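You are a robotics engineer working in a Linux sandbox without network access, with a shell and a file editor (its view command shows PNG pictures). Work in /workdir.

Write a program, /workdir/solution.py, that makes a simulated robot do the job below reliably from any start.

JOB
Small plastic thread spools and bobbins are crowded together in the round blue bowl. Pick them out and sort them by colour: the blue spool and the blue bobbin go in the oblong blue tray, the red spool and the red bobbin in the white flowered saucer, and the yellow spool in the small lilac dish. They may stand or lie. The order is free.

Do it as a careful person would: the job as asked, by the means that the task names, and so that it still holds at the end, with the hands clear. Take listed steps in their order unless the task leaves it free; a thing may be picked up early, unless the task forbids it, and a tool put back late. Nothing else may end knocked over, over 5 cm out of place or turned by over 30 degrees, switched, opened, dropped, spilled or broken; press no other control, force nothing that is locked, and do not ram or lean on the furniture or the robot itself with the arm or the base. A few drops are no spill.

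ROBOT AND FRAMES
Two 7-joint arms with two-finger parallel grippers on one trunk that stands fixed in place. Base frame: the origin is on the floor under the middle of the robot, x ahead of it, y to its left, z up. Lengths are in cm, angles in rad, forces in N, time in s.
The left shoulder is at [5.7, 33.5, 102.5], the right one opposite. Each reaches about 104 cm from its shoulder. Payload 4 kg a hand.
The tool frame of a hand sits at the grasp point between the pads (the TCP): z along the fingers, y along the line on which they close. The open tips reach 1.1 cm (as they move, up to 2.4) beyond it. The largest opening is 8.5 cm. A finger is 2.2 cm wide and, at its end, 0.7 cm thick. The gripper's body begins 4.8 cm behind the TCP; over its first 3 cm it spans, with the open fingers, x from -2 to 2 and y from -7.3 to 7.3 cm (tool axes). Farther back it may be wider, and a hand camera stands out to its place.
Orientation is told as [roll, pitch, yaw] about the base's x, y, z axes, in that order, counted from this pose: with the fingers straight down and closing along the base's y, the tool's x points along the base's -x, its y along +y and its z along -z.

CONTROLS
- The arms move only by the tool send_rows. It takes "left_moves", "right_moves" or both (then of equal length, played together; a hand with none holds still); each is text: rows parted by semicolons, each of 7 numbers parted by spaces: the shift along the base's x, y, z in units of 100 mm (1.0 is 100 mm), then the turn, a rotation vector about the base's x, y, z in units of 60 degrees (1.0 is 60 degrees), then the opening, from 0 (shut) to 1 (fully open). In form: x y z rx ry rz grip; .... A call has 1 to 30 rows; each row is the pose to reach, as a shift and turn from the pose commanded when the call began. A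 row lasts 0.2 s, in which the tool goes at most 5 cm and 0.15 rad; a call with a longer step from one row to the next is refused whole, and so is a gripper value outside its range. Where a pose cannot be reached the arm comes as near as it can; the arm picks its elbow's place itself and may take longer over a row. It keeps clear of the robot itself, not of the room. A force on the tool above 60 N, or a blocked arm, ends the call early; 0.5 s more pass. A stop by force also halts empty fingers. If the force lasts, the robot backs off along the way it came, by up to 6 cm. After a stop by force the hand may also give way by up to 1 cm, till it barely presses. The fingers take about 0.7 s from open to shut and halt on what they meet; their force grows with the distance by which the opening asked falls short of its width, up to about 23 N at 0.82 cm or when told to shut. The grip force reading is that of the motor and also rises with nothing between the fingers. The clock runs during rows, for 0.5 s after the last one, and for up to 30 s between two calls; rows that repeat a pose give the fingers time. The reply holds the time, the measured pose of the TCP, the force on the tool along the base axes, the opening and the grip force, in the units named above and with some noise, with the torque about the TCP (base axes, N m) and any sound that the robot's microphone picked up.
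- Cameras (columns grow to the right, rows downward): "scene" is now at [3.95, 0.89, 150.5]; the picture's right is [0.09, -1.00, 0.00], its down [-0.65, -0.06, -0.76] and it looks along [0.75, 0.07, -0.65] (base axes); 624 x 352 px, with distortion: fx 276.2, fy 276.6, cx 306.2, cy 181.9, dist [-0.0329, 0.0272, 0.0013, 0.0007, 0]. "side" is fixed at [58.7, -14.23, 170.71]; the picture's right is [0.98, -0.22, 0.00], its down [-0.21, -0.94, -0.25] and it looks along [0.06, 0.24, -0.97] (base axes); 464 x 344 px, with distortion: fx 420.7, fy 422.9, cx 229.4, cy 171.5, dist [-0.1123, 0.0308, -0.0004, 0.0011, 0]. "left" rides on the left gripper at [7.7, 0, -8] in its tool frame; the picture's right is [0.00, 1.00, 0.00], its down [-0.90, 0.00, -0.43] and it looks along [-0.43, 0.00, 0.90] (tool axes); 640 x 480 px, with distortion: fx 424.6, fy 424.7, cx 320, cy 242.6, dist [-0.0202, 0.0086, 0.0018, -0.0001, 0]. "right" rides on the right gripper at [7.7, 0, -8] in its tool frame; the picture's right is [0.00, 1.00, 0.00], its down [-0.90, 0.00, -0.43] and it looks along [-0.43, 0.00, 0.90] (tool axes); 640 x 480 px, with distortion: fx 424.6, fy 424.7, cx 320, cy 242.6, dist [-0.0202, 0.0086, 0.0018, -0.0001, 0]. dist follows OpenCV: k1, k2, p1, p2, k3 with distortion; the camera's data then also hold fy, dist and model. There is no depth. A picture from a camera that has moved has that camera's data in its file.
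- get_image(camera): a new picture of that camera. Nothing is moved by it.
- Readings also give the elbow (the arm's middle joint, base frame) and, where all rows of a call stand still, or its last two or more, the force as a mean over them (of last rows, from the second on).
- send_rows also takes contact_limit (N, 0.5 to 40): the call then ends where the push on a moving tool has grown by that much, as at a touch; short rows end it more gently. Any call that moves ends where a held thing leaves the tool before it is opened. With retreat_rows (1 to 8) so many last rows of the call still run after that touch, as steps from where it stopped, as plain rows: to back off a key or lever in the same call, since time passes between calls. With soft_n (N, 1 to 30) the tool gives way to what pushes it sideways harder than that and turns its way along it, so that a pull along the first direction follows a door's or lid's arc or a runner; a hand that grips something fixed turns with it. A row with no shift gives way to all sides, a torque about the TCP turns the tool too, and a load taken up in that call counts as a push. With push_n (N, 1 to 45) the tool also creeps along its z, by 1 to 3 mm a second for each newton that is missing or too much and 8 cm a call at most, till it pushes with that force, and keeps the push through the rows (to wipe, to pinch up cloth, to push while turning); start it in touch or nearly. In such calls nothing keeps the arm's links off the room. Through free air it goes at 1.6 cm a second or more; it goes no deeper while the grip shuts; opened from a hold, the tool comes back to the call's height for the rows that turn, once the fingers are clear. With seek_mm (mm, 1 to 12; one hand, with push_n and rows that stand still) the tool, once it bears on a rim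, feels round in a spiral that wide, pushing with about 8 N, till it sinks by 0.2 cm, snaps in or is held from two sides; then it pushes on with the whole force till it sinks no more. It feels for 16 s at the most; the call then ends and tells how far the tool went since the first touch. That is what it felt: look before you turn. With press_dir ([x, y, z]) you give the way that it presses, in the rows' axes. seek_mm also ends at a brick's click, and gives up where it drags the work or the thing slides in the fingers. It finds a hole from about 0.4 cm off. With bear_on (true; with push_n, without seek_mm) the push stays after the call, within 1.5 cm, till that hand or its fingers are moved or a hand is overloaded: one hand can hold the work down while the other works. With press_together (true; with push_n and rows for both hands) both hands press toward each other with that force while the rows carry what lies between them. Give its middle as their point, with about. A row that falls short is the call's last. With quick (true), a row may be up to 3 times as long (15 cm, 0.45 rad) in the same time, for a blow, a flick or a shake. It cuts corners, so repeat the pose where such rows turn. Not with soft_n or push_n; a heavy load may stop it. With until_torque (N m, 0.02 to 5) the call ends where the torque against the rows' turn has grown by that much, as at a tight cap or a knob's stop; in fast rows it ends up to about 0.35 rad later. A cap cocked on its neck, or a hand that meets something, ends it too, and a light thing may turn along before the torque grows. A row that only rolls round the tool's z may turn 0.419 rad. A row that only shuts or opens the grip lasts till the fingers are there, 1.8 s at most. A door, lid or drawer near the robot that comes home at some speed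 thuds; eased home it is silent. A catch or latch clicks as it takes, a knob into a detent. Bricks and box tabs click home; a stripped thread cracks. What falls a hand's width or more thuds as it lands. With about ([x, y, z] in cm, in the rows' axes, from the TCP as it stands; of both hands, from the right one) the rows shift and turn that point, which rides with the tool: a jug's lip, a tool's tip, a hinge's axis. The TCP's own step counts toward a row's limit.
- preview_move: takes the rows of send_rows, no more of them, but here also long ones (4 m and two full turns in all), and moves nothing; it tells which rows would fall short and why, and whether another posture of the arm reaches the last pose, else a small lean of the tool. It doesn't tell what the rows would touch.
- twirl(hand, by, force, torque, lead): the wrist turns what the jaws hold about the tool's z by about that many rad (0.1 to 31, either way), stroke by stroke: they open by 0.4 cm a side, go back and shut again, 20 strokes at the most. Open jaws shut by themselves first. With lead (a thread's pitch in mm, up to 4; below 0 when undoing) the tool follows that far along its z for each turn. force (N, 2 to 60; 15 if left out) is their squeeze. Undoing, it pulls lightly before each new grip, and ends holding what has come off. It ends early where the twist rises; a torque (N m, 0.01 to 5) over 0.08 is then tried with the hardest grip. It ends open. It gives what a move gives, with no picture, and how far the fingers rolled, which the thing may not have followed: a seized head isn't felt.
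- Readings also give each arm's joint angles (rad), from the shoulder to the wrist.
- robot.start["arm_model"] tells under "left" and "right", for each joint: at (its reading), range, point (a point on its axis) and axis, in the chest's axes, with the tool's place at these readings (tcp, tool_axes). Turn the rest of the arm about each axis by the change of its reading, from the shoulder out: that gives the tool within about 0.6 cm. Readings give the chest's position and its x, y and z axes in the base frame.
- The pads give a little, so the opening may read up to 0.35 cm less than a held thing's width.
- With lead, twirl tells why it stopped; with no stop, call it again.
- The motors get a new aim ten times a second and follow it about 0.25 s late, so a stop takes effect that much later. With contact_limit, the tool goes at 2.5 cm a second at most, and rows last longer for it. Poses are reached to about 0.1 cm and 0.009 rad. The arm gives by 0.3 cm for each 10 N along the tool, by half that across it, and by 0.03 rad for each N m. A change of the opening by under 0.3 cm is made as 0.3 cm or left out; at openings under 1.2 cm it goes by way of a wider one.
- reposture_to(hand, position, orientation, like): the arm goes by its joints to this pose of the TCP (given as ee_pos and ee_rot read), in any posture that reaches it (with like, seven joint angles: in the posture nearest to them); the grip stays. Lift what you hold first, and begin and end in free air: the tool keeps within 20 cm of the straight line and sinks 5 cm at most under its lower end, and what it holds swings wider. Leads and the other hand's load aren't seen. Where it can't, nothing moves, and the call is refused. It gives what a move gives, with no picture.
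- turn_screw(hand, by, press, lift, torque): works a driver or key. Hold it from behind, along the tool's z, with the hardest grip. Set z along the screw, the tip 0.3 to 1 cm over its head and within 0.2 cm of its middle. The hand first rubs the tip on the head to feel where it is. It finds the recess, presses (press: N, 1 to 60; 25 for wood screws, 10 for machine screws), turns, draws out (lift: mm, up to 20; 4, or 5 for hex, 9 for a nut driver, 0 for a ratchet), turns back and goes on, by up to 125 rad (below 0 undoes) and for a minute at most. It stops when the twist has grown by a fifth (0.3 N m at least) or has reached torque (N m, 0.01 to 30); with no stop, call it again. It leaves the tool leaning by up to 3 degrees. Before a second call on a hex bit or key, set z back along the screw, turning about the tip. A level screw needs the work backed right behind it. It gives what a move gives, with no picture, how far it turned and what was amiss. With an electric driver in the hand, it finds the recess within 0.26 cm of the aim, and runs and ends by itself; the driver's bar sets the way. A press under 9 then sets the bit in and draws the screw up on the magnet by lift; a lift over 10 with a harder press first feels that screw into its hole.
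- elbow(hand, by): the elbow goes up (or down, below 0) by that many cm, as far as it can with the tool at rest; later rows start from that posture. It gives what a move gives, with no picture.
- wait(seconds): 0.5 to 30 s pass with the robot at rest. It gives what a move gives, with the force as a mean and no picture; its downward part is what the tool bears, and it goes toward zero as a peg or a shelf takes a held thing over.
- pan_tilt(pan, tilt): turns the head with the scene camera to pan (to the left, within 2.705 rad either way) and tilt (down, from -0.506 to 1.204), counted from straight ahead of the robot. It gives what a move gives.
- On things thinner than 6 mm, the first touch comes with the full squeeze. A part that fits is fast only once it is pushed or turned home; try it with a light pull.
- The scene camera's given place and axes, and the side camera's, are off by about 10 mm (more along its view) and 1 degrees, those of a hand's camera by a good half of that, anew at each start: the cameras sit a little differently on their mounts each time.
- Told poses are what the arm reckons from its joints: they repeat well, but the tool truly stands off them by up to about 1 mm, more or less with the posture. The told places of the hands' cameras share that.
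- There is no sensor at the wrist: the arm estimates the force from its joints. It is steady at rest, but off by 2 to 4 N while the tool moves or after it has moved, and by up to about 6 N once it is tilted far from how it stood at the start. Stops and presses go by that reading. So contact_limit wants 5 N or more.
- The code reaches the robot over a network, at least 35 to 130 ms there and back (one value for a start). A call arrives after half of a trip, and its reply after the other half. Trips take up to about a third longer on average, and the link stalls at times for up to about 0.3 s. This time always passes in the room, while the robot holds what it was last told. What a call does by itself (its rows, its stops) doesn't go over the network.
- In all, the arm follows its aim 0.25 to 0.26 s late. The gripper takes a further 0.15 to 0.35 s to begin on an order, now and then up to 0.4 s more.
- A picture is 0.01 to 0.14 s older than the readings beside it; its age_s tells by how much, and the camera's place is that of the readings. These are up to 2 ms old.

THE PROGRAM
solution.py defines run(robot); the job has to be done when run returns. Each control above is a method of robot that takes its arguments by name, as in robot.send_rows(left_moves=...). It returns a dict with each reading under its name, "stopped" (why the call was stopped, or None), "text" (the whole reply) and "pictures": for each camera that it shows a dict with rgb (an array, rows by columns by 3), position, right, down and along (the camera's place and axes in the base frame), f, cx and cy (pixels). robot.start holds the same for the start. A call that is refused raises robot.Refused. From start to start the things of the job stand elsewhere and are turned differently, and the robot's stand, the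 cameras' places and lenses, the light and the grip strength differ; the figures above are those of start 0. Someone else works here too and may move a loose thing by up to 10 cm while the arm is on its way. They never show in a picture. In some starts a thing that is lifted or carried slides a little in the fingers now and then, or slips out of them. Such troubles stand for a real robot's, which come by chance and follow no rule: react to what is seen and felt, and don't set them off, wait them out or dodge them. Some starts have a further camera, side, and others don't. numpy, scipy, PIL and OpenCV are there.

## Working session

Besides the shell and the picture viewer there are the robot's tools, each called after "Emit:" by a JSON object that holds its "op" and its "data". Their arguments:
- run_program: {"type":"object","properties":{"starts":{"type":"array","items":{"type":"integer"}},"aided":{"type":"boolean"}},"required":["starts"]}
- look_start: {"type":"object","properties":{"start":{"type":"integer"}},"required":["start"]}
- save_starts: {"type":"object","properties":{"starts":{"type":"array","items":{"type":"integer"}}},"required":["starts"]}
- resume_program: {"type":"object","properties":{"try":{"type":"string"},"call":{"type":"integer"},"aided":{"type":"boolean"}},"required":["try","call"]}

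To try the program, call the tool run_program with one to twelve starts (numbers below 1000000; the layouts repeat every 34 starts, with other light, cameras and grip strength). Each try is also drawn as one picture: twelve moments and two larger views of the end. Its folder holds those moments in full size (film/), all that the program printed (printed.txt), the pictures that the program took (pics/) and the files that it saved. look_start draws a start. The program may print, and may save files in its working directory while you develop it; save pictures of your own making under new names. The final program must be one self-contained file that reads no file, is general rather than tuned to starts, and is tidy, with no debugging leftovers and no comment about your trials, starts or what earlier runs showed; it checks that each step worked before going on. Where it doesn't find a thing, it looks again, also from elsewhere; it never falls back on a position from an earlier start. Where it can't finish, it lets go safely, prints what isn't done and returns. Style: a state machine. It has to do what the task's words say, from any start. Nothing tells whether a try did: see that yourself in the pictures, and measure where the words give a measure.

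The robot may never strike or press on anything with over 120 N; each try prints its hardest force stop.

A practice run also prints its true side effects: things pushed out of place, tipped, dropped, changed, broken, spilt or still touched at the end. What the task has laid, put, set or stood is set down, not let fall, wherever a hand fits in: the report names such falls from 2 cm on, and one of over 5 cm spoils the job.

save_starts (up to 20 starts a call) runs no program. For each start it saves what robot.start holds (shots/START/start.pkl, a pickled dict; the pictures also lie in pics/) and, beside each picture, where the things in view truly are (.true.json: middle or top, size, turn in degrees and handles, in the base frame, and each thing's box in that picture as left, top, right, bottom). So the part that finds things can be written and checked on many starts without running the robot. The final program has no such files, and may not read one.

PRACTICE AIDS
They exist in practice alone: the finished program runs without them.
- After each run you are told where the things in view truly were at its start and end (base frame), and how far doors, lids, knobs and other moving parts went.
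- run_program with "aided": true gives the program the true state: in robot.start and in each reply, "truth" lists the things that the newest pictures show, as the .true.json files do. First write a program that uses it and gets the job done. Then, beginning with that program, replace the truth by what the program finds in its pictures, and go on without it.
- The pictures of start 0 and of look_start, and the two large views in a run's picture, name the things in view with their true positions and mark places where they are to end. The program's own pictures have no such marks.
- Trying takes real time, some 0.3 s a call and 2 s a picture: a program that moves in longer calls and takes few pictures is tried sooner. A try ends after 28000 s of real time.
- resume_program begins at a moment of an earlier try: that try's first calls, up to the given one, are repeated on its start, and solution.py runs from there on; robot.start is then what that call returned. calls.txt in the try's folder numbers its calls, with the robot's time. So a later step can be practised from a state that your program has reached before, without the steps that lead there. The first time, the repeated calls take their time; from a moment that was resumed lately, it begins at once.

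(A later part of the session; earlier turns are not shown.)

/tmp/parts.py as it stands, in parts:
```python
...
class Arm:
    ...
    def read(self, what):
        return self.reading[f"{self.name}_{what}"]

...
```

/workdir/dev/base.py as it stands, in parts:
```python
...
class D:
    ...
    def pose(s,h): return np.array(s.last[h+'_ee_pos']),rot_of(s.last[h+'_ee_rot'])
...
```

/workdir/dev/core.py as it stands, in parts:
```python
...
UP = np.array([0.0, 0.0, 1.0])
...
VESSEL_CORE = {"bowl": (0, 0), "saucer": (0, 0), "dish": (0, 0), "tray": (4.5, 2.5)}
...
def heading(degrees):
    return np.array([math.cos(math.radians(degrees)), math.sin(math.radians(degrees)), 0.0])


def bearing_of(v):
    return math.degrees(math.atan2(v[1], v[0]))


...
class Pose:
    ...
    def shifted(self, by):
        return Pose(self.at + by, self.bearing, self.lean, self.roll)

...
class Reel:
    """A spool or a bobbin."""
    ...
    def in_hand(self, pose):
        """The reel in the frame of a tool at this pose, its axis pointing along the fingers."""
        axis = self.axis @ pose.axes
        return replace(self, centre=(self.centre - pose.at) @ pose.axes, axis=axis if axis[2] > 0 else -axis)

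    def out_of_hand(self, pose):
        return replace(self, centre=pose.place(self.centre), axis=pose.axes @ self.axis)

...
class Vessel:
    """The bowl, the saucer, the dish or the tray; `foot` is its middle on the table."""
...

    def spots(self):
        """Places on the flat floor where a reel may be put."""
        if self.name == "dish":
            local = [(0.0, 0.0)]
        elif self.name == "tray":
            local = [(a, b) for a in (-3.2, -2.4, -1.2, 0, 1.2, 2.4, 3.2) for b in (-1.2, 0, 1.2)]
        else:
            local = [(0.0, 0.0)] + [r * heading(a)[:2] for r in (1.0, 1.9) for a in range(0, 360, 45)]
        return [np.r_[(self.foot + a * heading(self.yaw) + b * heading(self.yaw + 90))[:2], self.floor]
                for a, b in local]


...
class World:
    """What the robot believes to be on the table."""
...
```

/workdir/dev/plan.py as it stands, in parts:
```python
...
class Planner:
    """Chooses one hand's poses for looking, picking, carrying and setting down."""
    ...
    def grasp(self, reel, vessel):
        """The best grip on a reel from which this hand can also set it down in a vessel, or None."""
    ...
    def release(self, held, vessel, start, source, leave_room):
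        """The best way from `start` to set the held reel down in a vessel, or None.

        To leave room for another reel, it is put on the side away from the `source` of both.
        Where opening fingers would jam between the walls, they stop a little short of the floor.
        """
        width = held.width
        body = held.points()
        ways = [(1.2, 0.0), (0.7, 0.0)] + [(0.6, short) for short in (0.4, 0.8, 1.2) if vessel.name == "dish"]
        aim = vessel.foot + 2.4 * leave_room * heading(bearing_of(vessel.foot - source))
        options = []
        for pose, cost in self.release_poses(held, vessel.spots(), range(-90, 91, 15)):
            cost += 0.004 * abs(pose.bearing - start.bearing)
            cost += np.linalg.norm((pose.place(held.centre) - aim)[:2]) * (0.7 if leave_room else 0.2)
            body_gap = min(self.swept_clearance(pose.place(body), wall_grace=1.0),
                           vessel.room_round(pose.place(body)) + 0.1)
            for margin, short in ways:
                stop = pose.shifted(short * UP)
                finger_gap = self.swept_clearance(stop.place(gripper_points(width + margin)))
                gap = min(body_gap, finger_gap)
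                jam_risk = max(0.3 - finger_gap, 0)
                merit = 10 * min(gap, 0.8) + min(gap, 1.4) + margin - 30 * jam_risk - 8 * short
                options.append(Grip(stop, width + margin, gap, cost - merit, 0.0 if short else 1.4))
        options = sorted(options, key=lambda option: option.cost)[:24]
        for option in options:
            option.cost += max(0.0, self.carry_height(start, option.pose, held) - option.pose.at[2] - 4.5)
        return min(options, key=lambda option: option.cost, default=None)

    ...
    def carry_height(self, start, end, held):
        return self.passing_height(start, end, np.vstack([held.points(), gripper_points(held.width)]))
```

Emit:
{"op": "run_program", "data": {"starts": [67,68,69,70,71,72,73,74,75,76,77,78]}}

```text
start 67: the program ran to its end; ended at 219 s after 118 calls; force stops 0; side effects: none; picture: runs/020_start67/film.png
truly, at the start (base frame, cm): thread spool middle [69.4, -7.9, 78.1], turned -90.0 degrees; bobbin tray top [74.0, -21.8, 75.2], turned -116.0 degrees; thread spool middle [69.4, -2.5, 78.1], turned -90.0 degrees; pin saucer top [70.3, 20.6, 75.6], turned 138.0 degrees; thread spool middle [71.7, -5.2, 78.1], turned -90.0 degrees; lilac dish top [82.0, -10.2, 75.4], turned -90.0 degrees; wound bobbin middle [66.5, -6.8, 76.0], turned -90.0 degrees; wound bobbin middle [66.5, -3.6, 76.0], turned -90.0 degrees; flowered saucer middle [70.3, 20.6, 76.4], turned 138.0 degrees; button bowl middle [69.0, -5.2, 76.7], turned -90.0 degrees; thread spool middle [82.5, 4.8, 77.7], turned -90.0 degrees; lilac dish middle [82.0, -10.2, 76.1], turned -90.0 degrees
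truly, at the end (base frame, cm): thread spool middle [74.5, -23.4, 78.1], turned -135.0 degrees; bobbin tray top [74.0, -21.8, 75.2], turned -116.0 degrees; thread spool middle [70.4, 22.4, 78.4], turned -39.0 degrees; pin saucer top [70.3, 20.6, 75.6], turned 138.0 degrees; thread spool middle [82.0, -10.1, 78.1], turned -73.0 degrees; lilac dish top [82.0, -10.2, 75.4], turned -90.0 degrees; wound bobbin middle [71.1, -20.4, 76.0], turned -152.0 degrees; wound bobbin middle [70.1, 18.6, 76.2], turned -116.0 degrees; flowered saucer middle [70.3, 20.6, 76.4], turned 138.0 degrees; bobbin tray middle [74.0, -21.8, 75.8], turned -116.0 degrees
All five are sorted.

start 68: the program ran to its end; ended at 226 s after 122 calls; force stops 0; side effects: none; picture: runs/020_start68/film.png
truly, at the start (base frame, cm): thread spool middle [69.4, -2.9, 78.1], turned -90.0 degrees; bobbin tray top [77.0, -18.9, 75.2], turned -96.0 degrees; thread spool middle [69.4, 2.5, 78.1], turned -90.0 degrees; pin saucer top [68.1, 22.1, 75.6], turned -75.0 degrees; thread spool middle [71.7, -0.2, 78.1], turned -90.0 degrees; lilac dish top [82.0, -5.2, 75.4], turned -90.0 degrees; wound bobbin middle [66.5, -1.8, 76.0], turned -90.0 degrees; wound bobbin middle [66.5, 1.4, 76.0], turned -90.0 degrees; flowered saucer middle [68.1, 22.1, 76.4], turned -75.0 degrees; bobbin tray middle [77.0, -18.9, 75.8], turned -96.0 degrees; button bowl middle [69.0, -0.2, 76.7], turned -90.0 degrees; thread spool middle [82.5, 9.8, 77.7], turned -90.0 degrees; lilac dish middle [82.0, -5.2, 76.1], turned -90.0 degrees
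truly, at the end (base frame, cm): thread spool middle [75.5, -20.2, 78.1], turned -134.0 degrees; bobbin tray top [77.0, -18.9, 75.2], turned -96.0 degrees; thread spool middle [68.0, 24.0, 78.4], turned -30.0 degrees; pin saucer top [68.1, 22.1, 75.6], turned -75.0 degrees; thread spool middle [82.1, -5.0, 78.1], turned -69.0 degrees; lilac dish top [82.0, -5.2, 75.4], turned -90.0 degrees; wound bobbin middle [80.1, -19.2, 76.0], turned -105.0 degrees; wound bobbin middle [68.1, 20.2, 76.2], turned -126.0 degrees; flowered saucer middle [68.1, 22.1, 76.4], turned -75.0 degrees
All five are sorted.

start 69: the program ran to its end; ended at 226 s after 114 calls; force stops 0; side effects: none; picture: runs/020_start69/film.png
truly, at the start (base frame, cm): thread spool middle [64.4, -7.9, 78.1], turned -90.0 degrees; bobbin tray top [70.0, -23.8, 75.2], turned 16.0 degrees; thread spool middle [64.4, -2.5, 78.1], turned -90.0 degrees; pin saucer top [66.9, 19.6, 75.6], turned 110.0 degrees; thread spool middle [66.7, -5.2, 78.1], turned -90.0 degrees; lilac dish top [76.9, -12.4, 75.4], turned -176.0 degrees; wound bobbin middle [61.5, -6.8, 76.0], turned -90.0 degrees; wound bobbin middle [61.5, -3.6, 76.0], turned -90.0 degrees; bobbin tray middle [70.0, -23.8, 75.8], turned 16.0 degrees; flowered saucer middle [66.9, 19.6, 76.4], turned 110.0 degrees; button bowl middle [64.0, -5.2, 76.7], turned -90.0 degrees
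truly, at the end (base frame, cm): thread spool middle [70.8, -26.1, 78.1], turned -151.0 degrees; bobbin tray top [70.0, -23.8, 75.2], turned 16.0 degrees; thread spool middle [67.0, 21.6, 78.4], turned -32.0 degrees; pin saucer top [66.9, 19.6, 75.6], turned 110.0 degrees; thread spool middle [77.0, -12.4, 78.1], turned -74.0 degrees; lilac dish top [76.9, -12.4, 75.4], turned -176.0 degrees; wound bobbin middle [69.7, -22.7, 76.0], turned -19.0 degrees; wound bobbin middle [67.0, 17.8, 76.2], turned -129.0 degrees; bobbin tray middle [70.0, -23.8, 75.8], turned 16.0 degrees; flowered saucer middle [66.9, 19.6, 76.4], turned 110.0 degrees
All five are sorted.

start 70: the program ran to its end; ended at 248 s after 130 calls; force stops 0; side effects: none; picture: runs/020_start70/film.png
truly, at the start (base frame, cm): thread spool middle [64.4, 2.1, 78.1], turned -90.0 degrees; bobbin tray top [67.8, -13.6, 75.2], turned 51.0 degrees; thread spool middle [64.4, 7.5, 78.1], turned -90.0 degrees; pin saucer top [65.1, 30.9, 75.6], turned 71.0 degrees; thread spool middle [66.7, 4.8, 78.1], turned -90.0 degrees; lilac dish top [77.0, -0.2, 75.4], turned -90.0 degrees; wound bobbin middle [61.5, 3.2, 76.0], turned -90.0 degrees; wound bobbin middle [61.5, 6.4, 76.0], turned -90.0 degrees; flowered saucer middle [65.1, 30.9, 76.4], turned 71.0 degrees; button bowl middle [64.0, 4.8, 76.7], turned -90.0 degrees; bobbin tray middle [67.8, -13.6, 75.8], turned 51.0 degrees; thread spool middle [77.5, 14.8, 77.7], turned -90.0 degrees
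truly, at the end (base frame, cm): thread spool middle [69.0, -16.1, 78.1], turned -128.0 degrees; bobbin tray top [67.8, -13.6, 75.2], turned 51.0 degrees; thread spool middle [65.1, 32.8, 78.4], turned -23.0 degrees; pin saucer top [65.1, 30.9, 75.6], turned 71.0 degrees; thread spool middle [77.1, -0.1, 78.1], turned -115.0 degrees; lilac dish top [77.0, -0.2, 75.4], turned -90.0 degrees; wound bobbin middle [66.9, -12.7, 76.0], turned -173.0 degrees; wound bobbin middle [65.1, 29.1, 76.2], turned -133.0 degrees; flowered saucer middle [65.1, 30.9, 76.4], turned 71.0 degrees; bobbin tray middle [67.8, -13.6, 75.8], turned 51.0 degrees
All five are sorted.

start 71: the program ran to its end; ended at 241 s after 130 calls; force stops 0; side effects: none; picture: runs/020_start71/film.png
truly, at the start (base frame, cm): thread spool middle [69.4, -2.9, 78.1], turned -90.0 degrees; bobbin tray top [78.7, -16.3, 75.2], turned 42.0 degrees; thread spool middle [69.4, 2.5, 78.1], turned -90.0 degrees; pin saucer top [75.9, 20.7, 75.6], turned -174.0 degrees; thread spool middle [71.7, -0.2, 78.1], turned -90.0 degrees; lilac dish top [81.6, -2.4, 75.4], turned -110.0 degrees; wound bobbin middle [66.5, -1.8, 76.0], turned -90.0 degrees; wound bobbin middle [66.5, 1.4, 76.0], turned -90.0 degrees; button bowl middle [69.0, -0.2, 76.7], turned -90.0 degrees; bobbin tray middle [78.7, -16.3, 75.8], turned 42.0 degrees
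truly, at the end (base frame, cm): thread spool middle [80.3, -18.0, 78.1], turned -140.0 degrees; bobbin tray top [78.7, -16.3, 75.2], turned 42.0 degrees; thread spool middle [75.9, 22.7, 78.4], turned -30.0 degrees; pin saucer top [75.9, 20.7, 75.6], turned -174.0 degrees; thread spool middle [81.6, -2.3, 78.1], turned -68.0 degrees; lilac dish top [81.6, -2.4, 75.4], turned -110.0 degrees; wound bobbin middle [77.1, -14.5, 76.0], turned -157.0 degrees; wound bobbin middle [74.5, 19.3, 76.2], turned 9.0 degrees; flowered saucer middle [75.9, 20.7, 76.4], turned -174.0 degrees
All five are sorted.

start 72: the program ran to its end; ended at 216 s after 116 calls; force stops 0; side effects: none; picture: runs/020_start72/film.png
truly, at the start (base frame, cm): thread spool middle [64.4, 2.1, 78.1], turned -90.0 degrees; bobbin tray top [69.8, -11.2, 75.2], turned -79.0 degrees; thread spool middle [64.4, 7.5, 78.1], turned -90.0 degrees; pin saucer top [66.2, 30.3, 75.6], turned -165.0 degrees; thread spool middle [66.7, 4.8, 78.1], turned -90.0 degrees; lilac dish top [75.5, 0.5, 75.4], turned 92.0 degrees; wound bobbin middle [61.5, 3.2, 76.0], turned -90.0 degrees; wound bobbin middle [61.5, 6.4, 76.0], turned -90.0 degrees; flowered saucer middle [66.2, 30.3, 76.4], turned -165.0 degrees; button bowl middle [64.0, 4.8, 76.7], turned -90.0 degrees; thread spool middle [77.5, 14.8, 77.7], turned -90.0 degrees; bobbin tray middle [69.8, -11.2, 75.8], turned -79.0 degrees
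truly, at the end (base frame, cm): thread spool middle [69.9, -12.2, 78.1], turned -138.0 degrees; bobbin tray top [69.8, -11.2, 75.2], turned -79.0 degrees; thread spool middle [66.2, 32.2, 78.4], turned -24.0 degrees; pin saucer top [66.2, 30.3, 75.6], turned -165.0 degrees; thread spool middle [75.5, 0.5, 78.1], turned -115.0 degrees; lilac dish top [75.5, 0.5, 75.4], turned 92.0 degrees; wound bobbin middle [66.6, -11.7, 76.0], turned -96.0 degrees; wound bobbin middle [66.0, 28.3, 76.2], turned -134.0 degrees; flowered saucer middle [66.2, 30.3, 76.4], turned -165.0 degrees
All five are sorted.

start 73: the program ran to its end; ended at 209 s after 114 calls; force stops 0; side effects: none; picture: runs/020_start73/film.png
truly, at the start (base frame, cm): thread spool middle [64.4, 2.1, 78.1], turned -90.0 degrees; bobbin tray top [70.0, -16.9, 75.2], turned 155.0 degrees; thread spool middle [64.4, 7.5, 78.1], turned -90.0 degrees; pin saucer top [64.2, 26.8, 75.6], turned 166.0 degrees; thread spool middle [66.7, 4.8, 78.1], turned -90.0 degrees; lilac dish top [77.0, -0.2, 75.4], turned -90.0 degrees; wound bobbin middle [61.5, 3.2, 76.0], turned -90.0 degrees; wound bobbin middle [61.5, 6.4, 76.0], turned -90.0 degrees; flowered saucer middle [64.2, 26.8, 76.4], turned 166.0 degrees; button bowl middle [64.0, 4.8, 76.7], turned -90.0 degrees; thread spool middle [77.5, 14.8, 77.7], turned -90.0 degrees; bobbin tray middle [70.0, -16.9, 75.8], turned 155.0 degrees; lilac dish middle [77.0, -0.2, 76.1], turned -90.0 degrees
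truly, at the end (base frame, cm): thread spool middle [70.8, -18.5, 78.1], turned -146.0 degrees; bobbin tray top [70.0, -16.9, 75.2], turned 155.0 degrees; thread spool middle [64.2, 28.6, 78.4], turned -26.0 degrees; pin saucer top [64.2, 26.8, 75.6], turned 166.0 degrees; thread spool middle [77.1, -0.2, 78.1], turned -115.0 degrees; lilac dish top [77.0, -0.2, 75.4], turned -90.0 degrees; wound bobbin middle [71.1, -14.9, 76.0], turned -57.0 degrees; wound bobbin middle [64.3, 24.9, 76.2], turned -123.0 degrees; flowered saucer middle [64.2, 26.8, 76.4], turned 166.0 degrees; bobbin tray middle [70.0, -16.9, 75.8], turned 155.0 degrees
All five are sorted.

start 74: the program ran to its end; ended at 229 s after 116 calls; force stops 0; side effects: none; picture: runs/020_start74/film.png
truly, at the start (base frame, cm): thread spool middle [69.4, -2.9, 78.1], turned -90.0 degrees; bobbin tray top [77.5, -21.6, 75.2], turned -8.0 degrees; thread spool middle [69.4, 2.5, 78.1], turned -90.0 degrees; pin saucer top [70.5, 23.1, 75.6], turned -121.0 degrees; thread spool middle [71.7, -0.2, 78.1], turned -90.0 degrees; lilac dish top [81.4, -2.8, 75.4], turned -95.0 degrees; wound bobbin middle [66.5, -1.8, 76.0], turned -90.0 degrees; wound bobbin middle [66.5, 1.4, 76.0], turned -90.0 degrees; flowered saucer middle [70.5, 23.1, 76.4], turned -121.0 degrees; bobbin tray middle [77.5, -21.6, 75.8], turned -8.0 degrees; button bowl middle [69.0, -0.2, 76.7], turned -90.0 degrees; thread spool middle [82.5, 9.8, 77.7], turned -90.0 degrees
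truly, at the end (base frame, cm): thread spool middle [78.4, -24.0, 78.1], turned -150.0 degrees; bobbin tray top [77.5, -21.6, 75.2], turned -8.0 degrees; thread spool middle [70.7, 24.9, 78.4], turned -30.0 degrees; pin saucer top [70.5, 23.1, 75.6], turned -121.0 degrees; thread spool middle [81.5, -2.6, 78.1], turned -68.0 degrees; lilac dish top [81.4, -2.8, 75.4], turned -95.0 degrees; wound bobbin middle [77.7, -20.1, 76.0], turned -166.0 degrees; wound bobbin middle [70.5, 21.3, 76.2], turned -125.0 degrees; flowered saucer middle [70.5, 23.1, 76.4], turned -121.0 degrees
All five are sorted.

start 75: the program ran to its end; ended at 238 s after 128 calls; force stops 0; side effects: none; picture: runs/020_start75/film.png
truly, at the start (base frame, cm): thread spool middle [74.4, -7.9, 78.1], turned -90.0 degrees; bobbin tray top [76.9, -27.8, 75.2], turned 45.0 degrees; thread spool middle [74.4, -2.5, 78.1], turned -90.0 degrees; pin saucer top [77.6, 18.0, 75.6], turned -28.0 degrees; thread spool middle [76.7, -5.2, 78.1], turned -90.0 degrees; lilac dish top [86.8, -15.7, 75.4], turned -78.0 degrees; wound bobbin middle [71.5, -6.8, 76.0], turned -90.0 degrees; wound bobbin middle [71.5, -3.6, 76.0], turned -90.0 degrees; flowered saucer middle [77.6, 18.0, 76.4], turned -28.0 degrees; button bowl middle [74.0, -5.2, 76.7], turned -90.0 degrees
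truly, at the end (base frame, cm): thread spool middle [77.7, -30.4, 78.1], turned -156.0 degrees; bobbin tray top [76.9, -27.8, 75.2], turned 45.0 degrees; thread spool middle [77.5, 19.8, 78.4], turned -39.0 degrees; pin saucer top [77.6, 18.0, 75.6], turned -28.0 degrees; thread spool middle [86.8, -15.7, 78.1], turned -78.0 degrees; lilac dish top [86.8, -15.7, 75.4], turned -78.0 degrees; wound bobbin middle [75.9, -27.2, 76.0], turned -158.0 degrees; wound bobbin middle [76.3, 16.7, 76.2], turned -27.0 degrees; bobbin tray middle [76.9, -27.8, 75.8], turned 45.0 degrees
All five are sorted.

start 76: the program ran to its end; ended at 246 s after 130 calls; force stops 0; side effects: none; picture: runs/020_start76/film.png
truly, at the start (base frame, cm): thread spool middle [69.4, -7.9, 78.1], turned -90.0 degrees; bobbin tray top [75.3, -28.2, 75.2], turned -40.0 degrees; thread spool middle [69.4, -2.5, 78.1], turned -90.0 degrees; pin saucer top [69.4, 14.4, 75.6], turned 11.0 degrees; thread spool middle [71.7, -5.2, 78.1], turned -90.0 degrees; lilac dish top [80.8, -12.1, 75.4], turned -101.0 degrees; wound bobbin middle [66.5, -6.8, 76.0], turned -90.0 degrees; wound bobbin middle [66.5, -3.6, 76.0], turned -90.0 degrees; flowered saucer middle [69.4, 14.4, 76.4], turned 11.0 degrees; bobbin tray middle [75.3, -28.2, 75.8], turned -40.0 degrees; button bowl middle [69.0, -5.2, 76.7], turned -90.0 degrees; thread spool middle [82.5, 4.8, 77.7], turned -90.0 degrees
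truly, at the end (base frame, cm): thread spool middle [75.6, -30.0, 78.1], turned -155.0 degrees; bobbin tray top [75.3, -28.2, 75.2], turned -40.0 degrees; thread spool middle [69.5, 16.2, 78.4], turned -37.0 degrees; pin saucer top [69.4, 14.4, 75.6], turned 12.0 degrees; thread spool middle [80.9, -12.2, 78.1], turned -74.0 degrees; lilac dish top [80.8, -12.1, 75.4], turned -101.0 degrees; wound bobbin middle [75.1, -26.6, 76.0], turned -166.0 degrees; wound bobbin middle [69.5, 12.4, 76.2], turned -161.0 degrees; bobbin tray middle [75.3, -28.2, 75.8], turned -40.0 degrees; flowered saucer middle [69.4, 14.4, 76.4], turned 12.0 degrees
All five are sorted.

start 77: the program ran to its end; ended at 230 s after 118 calls; force stops 0; side effects: none; picture: runs/020_start77/film.png
truly, at the start (base frame, cm): thread spool middle [64.4, 2.1, 78.1], turned -90.0 degrees; bobbin tray top [64.3, -14.5, 75.2], turned -94.0 degrees; thread spool middle [64.4, 7.5, 78.1], turned -90.0 degrees; pin saucer top [67.3, 21.0, 75.6], turned -179.0 degrees; thread spool middle [66.7, 4.8, 78.1], turned -90.0 degrees; lilac dish top [77.1, -3.8, 75.4], turned -4.0 degrees; wound bobbin middle [61.5, 3.2, 76.0], turned -90.0 degrees; wound bobbin middle [61.5, 6.4, 76.0], turned -90.0 degrees; flowered saucer middle [67.3, 21.0, 76.4], turned -179.0 degrees; button bowl middle [64.0, 4.8, 76.7], turned -90.0 degrees; thread spool middle [77.5, 14.8, 77.7], turned -90.0 degrees; bobbin tray middle [64.3, -14.5, 75.8], turned -94.0 degrees
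truly, at the end (base frame, cm): thread spool middle [64.2, -15.8, 78.1], turned -140.0 degrees; bobbin tray top [64.3, -14.6, 75.2], turned -94.0 degrees; thread spool middle [67.3, 22.8, 78.4], turned -32.0 degrees; pin saucer top [67.3, 21.0, 75.6], turned -179.0 degrees; thread spool middle [77.1, -3.9, 78.1], turned -67.0 degrees; lilac dish top [77.1, -3.8, 75.4], turned -4.0 degrees; wound bobbin middle [61.0, -14.2, 76.0], turned -122.0 degrees; wound bobbin middle [67.4, 19.1, 76.2], turned -128.0 degrees; flowered saucer middle [67.3, 21.0, 76.4], turned -179.0 degrees; bobbin tray middle [64.3, -14.6, 75.8], turned -94.0 degrees
All five are sorted.

start 78: the program ran to its end; ended at 229 s after 118 calls; force stops 0; side effects: none; picture: runs/020_start78/film.png
truly, at the start (base frame, cm): thread spool middle [69.4, -7.9, 78.1], turned -90.0 degrees; bobbin tray top [72.2, -24.6, 75.2], turned 55.0 degrees; thread spool middle [69.4, -2.5, 78.1], turned -90.0 degrees; pin saucer top [75.5, 20.9, 75.6], turned 113.0 degrees; thread spool middle [71.7, -5.2, 78.1], turned -90.0 degrees; lilac dish top [82.0, -10.2, 75.4], turned -90.0 degrees; wound bobbin middle [66.5, -6.8, 76.0], turned -90.0 degrees; wound bobbin middle [66.5, -3.6, 76.0], turned -90.0 degrees; bobbin tray middle [72.2, -24.6, 75.8], turned 55.0 degrees; button bowl middle [69.0, -5.2, 76.7], turned -90.0 degrees; lilac dish middle [82.0, -10.2, 76.1], turned -90.0 degrees
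truly, at the end (base frame, cm): thread spool middle [72.7, -26.4, 78.1], turned -151.0 degrees; bobbin tray top [72.2, -24.6, 75.2], turned 55.0 degrees; thread spool middle [75.6, 22.7, 78.4], turned -30.0 degrees; pin saucer top [75.5, 20.9, 75.6], turned 113.0 degrees; thread spool middle [82.0, -10.2, 78.1], turned -73.0 degrees; lilac dish top [82.0, -10.2, 75.4], turned -90.0 degrees; wound bobbin middle [69.5, -22.7, 76.0], turned -154.0 degrees; wound bobbin middle [74.2, 19.6, 76.2], turned 11.0 degrees; bobbin tray middle [72.2, -24.6, 75.8], turned 55.0 degrees; flowered saucer middle [75.5, 20.9, 76.4], turned 113.0 degrees
All five are sorted.
```

```bash
cd /workdir; cat > /tmp/t_tray.py <<'E'
exec(open('/workdir/dev/data.py').read())
rng=np.random.default_rng(0); R=[]
for n in range(60):
    z=75.; b=np.array([rng.choice([64,69,74]),rng.choice([-5.2,-.2,4.8]),z]); W=World(z)
    W.vessels['bowl']=Vessel('bowl',b); W.vessels['dish']=Vessel('dish',b+(13,-5,0))
    T=W.vessels['tray']=Vessel('tray',b+(rng.uniform(0,9),rng.uniform(-26,-15),0),rng.uniform(0,180))
    sp=[Reel('spool',b+(x,y,3.15),UP) for x,y in ((.4,-2.7),(.4,2.7),(2.7,0))]; bb=[Reel('bobbin',b+(-2.5,y,1.0),UP) for y in (-1.6,1.6)]
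    W.reels=sp+bb; P=Planner(W,np.array([5.7,-33.5,102.5])); row=[]
    for r,more in ((sp[0],True),(bb[0],False)):
        g=P.grasp(r,T); W.reels.remove(r); h=r.in_hand(g.pose); h=replace(h,centre=h.centre*(1,0,1))
        st=g.pose.shifted(4*UP); rel=P.release(h,T,st,g.pose.at,more); out=h.out_of_hand(rel.pose)
        row+=[np.linalg.norm((out.centre-T.foot)[:2]),rel.clearance,P.carry_height(st,rel.pose,h)-rel.pose.at[2]]
        W.reels=[out,bb[0]]
    R.append(row)
print('spool: off-centre, clearance, height | bobbin: same'); print(np.percentile(R,[0,10,50,90,100],axis=0))
E
python3 /tmp/t_tray.py; cp dev/core.py /tmp/core.bak; cp dev/plan.py /tmp/plan.bak; cd dev; python3 - <<'E'
def sub(f,a,b):
    s=open(f).read(); assert s.count(a)==1,(f,a,s.count(a)); open(f,'w').write(s.replace(a,b))
sub('core.py','(-3.2, -2.4, -1.2, 0, 1.2, 2.4, 3.2)','(-3.2, -2.2, -1.2, 0, 1.2, 2.2, 3.2)')
sub('core.py','''    def spots(self):''','''    def far_side(self, source):
        """The level direction, away from a place, in which the floor has most room."""
        away = heading(bearing_of(self.foot - source))
        lengthwise = heading(self.yaw) * math.copysign(1, away @ heading(self.yaw))
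        return lengthwise if any(VESSEL_CORE[self.name]) else away

    def spots(self):''')
sub('plan.py','2.4 * leave_room * heading(bearing_of(vessel.foot - source))','2.2 * leave_room * vessel.far_side(source)')
E
python3 /tmp/t_tray.py
```

```text
spool: off-centre, clearance, height | bobbin: same
[[ 1.2   0.76  4.3   1.2  -0.44  4.3 ]
 [ 1.2   0.77  4.3   1.2   0.3   4.3 ]
 [ 1.7   0.78  4.3   2.4   0.62  4.3 ]
 [ 2.68  0.8   4.3   3.2   0.7   5.55]
 [ 2.68  0.8   4.3   3.2   0.7   6.31]]
spool: off-centre, clearance, height | bobbin: same
[[ 1.2   0.8   4.3   1.2  -0.44  4.3 ]
 [ 2.2   0.8   4.3   1.2   0.18  4.3 ]
 [ 2.2   0.8   4.3   2.2   0.67  4.3 ]
 [ 2.2   0.8   4.3   3.2   0.7   4.31]
 [ 2.2   0.8   4.3   3.42  0.7   6.31]]
```

```bash
cd /workdir; ls; ls dev; cat dev/build.sh; diff /tmp/core.bak dev/core.py; diff /tmp/plan.bak dev/plan.py
```

```text
dev
pics
runs
shots
solution.py
start0
aided.py
base.py
build.sh
cal0.py
core.py
core_old.py
data.py
devlog.py
drop.py
e1.py
e2.py
e3.py
e4.py
job.py
plan.py
see1.py
see1_old.py
see2.py
shift.py
#!/bin/bash
cd /workdir/dev; cat core.py see1.py see2.py plan.py job.py "$@" > ../solution.py; python3 -m py_compile ../solution.py && rm -rf ../__pycache__; wc -l ../solution.py
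237a238,243
>     def far_side(self, source):
>         """The level direction, away from a place, in which the floor has most room."""
>         away = heading(bearing_of(self.foot - source))
>         lengthwise = heading(self.yaw) * math.copysign(1, away @ heading(self.yaw))
>         return lengthwise if any(VESSEL_CORE[self.name]) else away
> 
243c249
<             local = [(a, b) for a in (-3.2, -2.4, -1.2, 0, 1.2, 2.4, 3.2) for b in (-1.2, 0, 1.2)]
---
>             local = [(a, b) for a in (-3.2, -2.2, -1.2, 0, 1.2, 2.2, 3.2) for b in (-1.2, 0, 1.2)]
171c171
<         aim = vessel.foot + 2.4 * leave_room * heading(bearing_of(vessel.foot - source))
---
>         aim = vessel.foot + 2.2 * leave_room * vessel.far_side(source)
```

```bash
cd /workdir; cat dev/core.py
```

```text
"""Sorts thread spools and bobbins by colour from a bowl into a tray, a saucer and a dish.

The hand cameras are calibrated on the grain of the table. Vessels and reels are found by fitting
their outlines to the pictures, and every new picture corrects what is believed about them.
The states of `Sorter` then move one reel at a time and check each step by sight or by touch.
"""
import itertools
import math
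from collections import Counter, namedtuple
from dataclasses import dataclass, field, replace
from functools import cached_property, lru_cache

import cv2
import numpy as np
from scipy.ndimage import distance_transform_edt
from scipy.optimize import least_squares
from scipy.spatial.transform import Rotation

# Lengths are in cm, angles in degrees, places in the base frame.
UP = np.array([0.0, 0.0, 1.0])
HANDS = {"left": 1, "right": -1}
Job = namedtuple("Job", "kind colour vessel")
JOBS = [Job("spool", "blue", "tray"), Job("spool", "red", "saucer"), Job("spool", "yellow", "dish"),
        Job("bobbin", "red", "saucer"), Job("bobbin", "blue", "tray")]

MOST_PICKS = 7  # for each reel
MOST_STATES = 500
LEAST_VOTES = 40  # pixels of thread that it takes to name a colour

FULL_OPENING = 8.5
UPPER_ARM, FOREARM, WRIST_TO_TCP = 42.1, 31.4, 31.0
WRIST_REACH = 71.8
SAFE_HEIGHT = 9.5  # of the TCP over the table, clear of standing spools
CAMERA_AT = np.array([7.7, 0.0, -8.0])
CAMERA_PITCH = 25.5

WOOD_COLOUR = np.array([124.0, 86.0, 50.0])
Size = namedtuple("Size", "radius length bore thread_radius thread_length")
REEL_SIZE = {"spool": Size(1.35, 5.5, 0.31, 1.25, 4.5), "bobbin": Size(1.0, 1.2, 0.26, 0.93, 0.9)}
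# A vessel is a wall swept round a core: a point for the round ones, a rectangle for the tray.
# The wall is given as (distance from the core, height over the table), from the floor outward.
VESSEL_CORE = {"bowl": (0, 0), "saucer": (0, 0), "dish": (0, 0), "tray": (4.5, 2.5)}
VESSEL_WALL = {
    "bowl": [(4.9, 0.4), (5.1, 0.6), (5.45, 1.6), (5.65, 2.4), (6.0, 3.3), (6.4, 3.3)],
    "saucer": [(4.0, 0.6), (5.5, 1.3), (7.2, 2.8), (7.5, 2.8)],
    "dish": [(2.4, 0.4), (2.7, 0.6), (3.0, 2.1), (3.5, 2.1)],
    "tray": [(0.5, 0.2), (0.7, 1.6), (1.0, 1.6)],
}
VESSEL_FOOT = {"bowl": 4.6, "saucer": 4.2, "dish": 2.5, "tray": 0.85}
# log(red/green), its leeway, log(blue/green), darkest and brightest green
VESSEL_TINT = {"bowl": (-0.28, 0.22, 0.08, 15, 140), "saucer": (0.0, 0.08, -0.03, 110, 400),
               "dish": (0.13, 0.09, 0.08, 45, 240), "tray": (-0.18, 0.12, 0.04, 90, 400)}
# hue, its leeway, least saturation
THREAD_HUES = {"red": (355, 18, 0.33), "yellow": (48, 11, 0.45), "green": (125, 27, 0.2),
               "blue": (235, 24, 0.18)}


# ------------------------------------------------------------------ geometry

def unit(v):
    return v / np.linalg.norm(v)


def heading(degrees):
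    return np.array([math.cos(math.radians(degrees)), math.sin(math.radians(degrees)), 0.0])


def bearing_of(v):
    return math.degrees(math.atan2(v[1], v[0]))


def wrap(degrees):
    return (degrees + 180.0) % 360.0 - 180.0


def across(axis):
    """Two unit vectors square to an axis and to each other; the first one is level."""
    u = unit(np.cross(UP, axis)) if abs(axis[2]) < 0.9999 else np.array([1.0, 0.0, 0.0])
    return u, np.cross(axis, u)


@dataclass(frozen=True, eq=False)
class Pose:
    """A tool pose. The camera's side faces `bearing`, and the fingers lean that way by `lean`."""
    at: np.ndarray
    bearing: float
    lean: float
    roll: float = 0.0

    @cached_property
    def axes(self):
        turn = Rotation.from_euler("ZXY", [self.bearing, self.roll, -self.lean], degrees=True)
        return turn.as_matrix() * [1, -1, -1]

    def shifted(self, by):
        return Pose(self.at + by, self.bearing, self.lean, self.roll)

    def at_height(self, z):
        return self.shifted((z - self.at[2]) * UP)

    def toward(self, other, t):
        return Pose(self.at + t * (other.at - self.at),
                    self.bearing + t * (other.bearing - self.bearing),
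                    self.lean + t * (other.lean - self.lean),
                    self.roll + t * (other.roll - self.roll))

    def place(self, points):
        return self.at + points @ self.axes.T


def tip_reach(opening):
    """How far the fingertips stand beyond the TCP; they swing on a 5.75 cm link."""
    return math.sqrt(5.75 ** 2 - (opening / 2 - 0.55) ** 2) - 3.3


@lru_cache(maxsize=64)
def gripper_points(opening):
    """Points on the outline of both fingers and of the camera, in the tool frame."""
    sections = [(0, 0.7, 1.1), (0.5, 0.7, 1.1), (1.0, 1.25, 1.1), (1.7, 1.4, 1.1), (2.4, 1.6, 1.1),
                (3.1, 1.9, 1.2), (3.8, 2.3, 1.4), (4.6, 3.2, 1.8), (5.4, 4.2, 2.0), (6.5, 4.6, 2.0)]
    points = [(x * wide, side * (opening / 2 + y * thick), tip_reach(opening) - back)
              for back, thick, wide in sections for side in (-1, 1)
              for x in (-1, 0, 1) for y in (0, 0.5, 1)]
    points += [CAMERA_AT + (x, y, 1.5) for x in (-2.5, 2.5) for y in (-2.5, 2.5)]
    return np.array(points)


@dataclass(eq=False)
class Reel:
    """A spool or a bobbin."""
    kind: str
    centre: np.ndarray
    axis: np.ndarray
    votes: Counter = field(default_factory=Counter)
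    inspections: int = 0

    @property
    def colour(self):
        """The colour of the thread, if enough of it has been seen."""
        (colour, most), (_, second) = (self.votes.most_common() + [(None, 0)] * 2)[:2]
        return colour if most >= LEAST_VOTES and most > 3 * second else None

    @property
    def size(self):
        return REEL_SIZE[self.kind]

    @property
    def width(self):
        return 2 * self.size.radius

    @property
    def upright(self):
        return abs(self.axis[2]) > 0.8

    @property
    def half_height(self):
        rise = min(1.0, abs(self.axis[2]))
        return self.size.length / 2 * rise + self.size.thread_radius * math.sqrt(1 - rise ** 2)

    def in_hand(self, pose):
        """The reel in the frame of a tool at this pose, its axis pointing along the fingers."""
        axis = self.axis @ pose.axes
        return replace(self, centre=(self.centre - pose.at) @ pose.axes, axis=axis if axis[2] > 0 else -axis)

    def out_of_hand(self, pose):
        return replace(self, centre=pose.place(self.centre), axis=pose.axes @ self.axis)

    def ring(self, along, radius, count=24):
        u, v = across(self.axis)
        angles = np.linspace(0, 2 * np.pi, count, endpoint=False)[:, None]
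        return self.centre + along * self.axis + radius * (np.cos(angles) * u + np.sin(angles) * v)

    def spine(self):
        """Points on the axis, well inside the ends."""
        return self.centre + np.outer((-1, 0, 1), (self.size.length / 2 - 0.6) * self.axis)

    def points(self):
        levels = np.linspace(-0.5, 0.5, 5 if self.kind == "spool" else 2) * self.size.length
        return np.vstack([self.ring(level, self.size.radius, 12) for level in levels])

    def distance(self, points):
        offset = points - self.centre
        along = offset @ self.axis
        out = np.sqrt(np.maximum((offset ** 2).sum(-1) - along ** 2, 0)) - self.size.radius
        past = np.abs(along) - self.size.length / 2
        return np.hypot(np.maximum(out, 0), np.maximum(past, 0)) + np.minimum(np.maximum(out, past), 0)


def wall_field(wall, cell=0.05, size=260):
    """Signed distance to a wall's cross-section, by distance from the core and by height."""
    out, height = np.mgrid[:size, :size] * cell
    radii, heights = zip(*wall)
    solid = (out >= radii[0]) & (out <= radii[-1]) & (height <= np.interp(out, radii, heights))
    return (distance_transform_edt(~solid) - distance_transform_edt(solid)) * cell, cell


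WALL_FIELD = {name: wall_field(wall) for name, wall in VESSEL_WALL.items()}


@dataclass(eq=False)
class Vessel:
    """The bowl, the saucer, the dish or the tray; `foot` is its middle on the table."""
    name: str
    foot: np.ndarray
    yaw: float = 0.0

    @property
    def wall(self):
        return VESSEL_WALL[self.name]

    @property
    def floor(self):
        return self.foot[2] + self.wall[0][1]

    def from_core(self, points):
        offset = points - self.foot
        length, width = VESSEL_CORE[self.name]
        return np.hypot(np.maximum(np.abs(offset @ heading(self.yaw)) - length, 0),
                        np.maximum(np.abs(offset @ heading(self.yaw + 90)) - width, 0))

    def holds(self, point):
        return self.from_core(point) < self.wall[-2][0]

    def stands_like(self, other):
        """Whether another sighting, if there is one, has the same place and turn."""
        return (other is not None and np.linalg.norm(other.foot - self.foot) <= 0.5
                and abs(wrap(2 * (other.yaw - self.yaw))) / 2 <= 8)

    def room_round(self, points):
        """How far the outermost of some points stays inside the foot of the wall."""
        return self.wall[1][0] - self.from_core(points).max()

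    def distance(self, points):
        table, cell = WALL_FIELD[self.name]
        index = np.stack([self.from_core(points), points[..., 2] - self.foot[2]]) / cell
        return table[tuple(np.clip(np.rint(index).astype(int), 0, len(table) - 1))]

    def far_side(self, source):
        """The level direction, away from a place, in which the floor has most room."""
        away = heading(bearing_of(self.foot - source))
        lengthwise = heading(self.yaw) * math.copysign(1, away @ heading(self.yaw))
        return lengthwise if any(VESSEL_CORE[self.name]) else away

    def spots(self):
        """Places on the flat floor where a reel may be put."""
        if self.name == "dish":
            local = [(0.0, 0.0)]
        elif self.name == "tray":
            local = [(a, b) for a in (-3.2, -2.2, -1.2, 0, 1.2, 2.2, 3.2) for b in (-1.2, 0, 1.2)]
        else:
            local = [(0.0, 0.0)] + [r * heading(a)[:2] for r in (1.0, 1.9) for a in range(0, 360, 45)]
        return [np.r_[(self.foot + a * heading(self.yaw) + b * heading(self.yaw + 90))[:2], self.floor]
                for a, b in local]


@dataclass
class World:
    """What the robot believes to be on the table."""
    table: float = None
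    vessels: dict = field(default_factory=dict)
    reels: list = field(default_factory=list)

    def vessel_under(self, point):
        return next((v for v in self.vessels.values() if v.holds(point)), None)

    def ground(self, point):
        vessel = self.vessel_under(point)
        return vessel.floor if vessel else self.table

    def clearance(self, points, skip=None, wall_grace=0.0):
        """The least distance from sets of points to any reel or, with some grace, to any wall."""
        low, high = (bound(points.reshape(-1, 3), axis=0) for bound in (np.min, np.max))
        gap = np.full(points.shape[:-2], 2.0)
        for vessel in self.vessels.values():
            if np.linalg.norm((np.clip(vessel.foot, low, high) - vessel.foot)[:2]) < 9.5:
                gap = np.minimum(gap, vessel.distance(points).min(-1) + wall_grace)
        for reel in self.reels:
            if reel is not skip and np.linalg.norm(np.clip(reel.centre, low, high) - reel.centre) < 5.0:
                gap = np.minimum(gap, reel.distance(points).min(-1))
        return gap

    def in_sight(self, points, eye, skip=None):
        """Which points are hidden from the eye by no wall and no reel."""
        rays = points[:, None] + np.arange(0.3, 9, 0.3)[:, None] * unit(eye - points.mean(0))
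        return self.clearance(rays, skip) > 0.05
```

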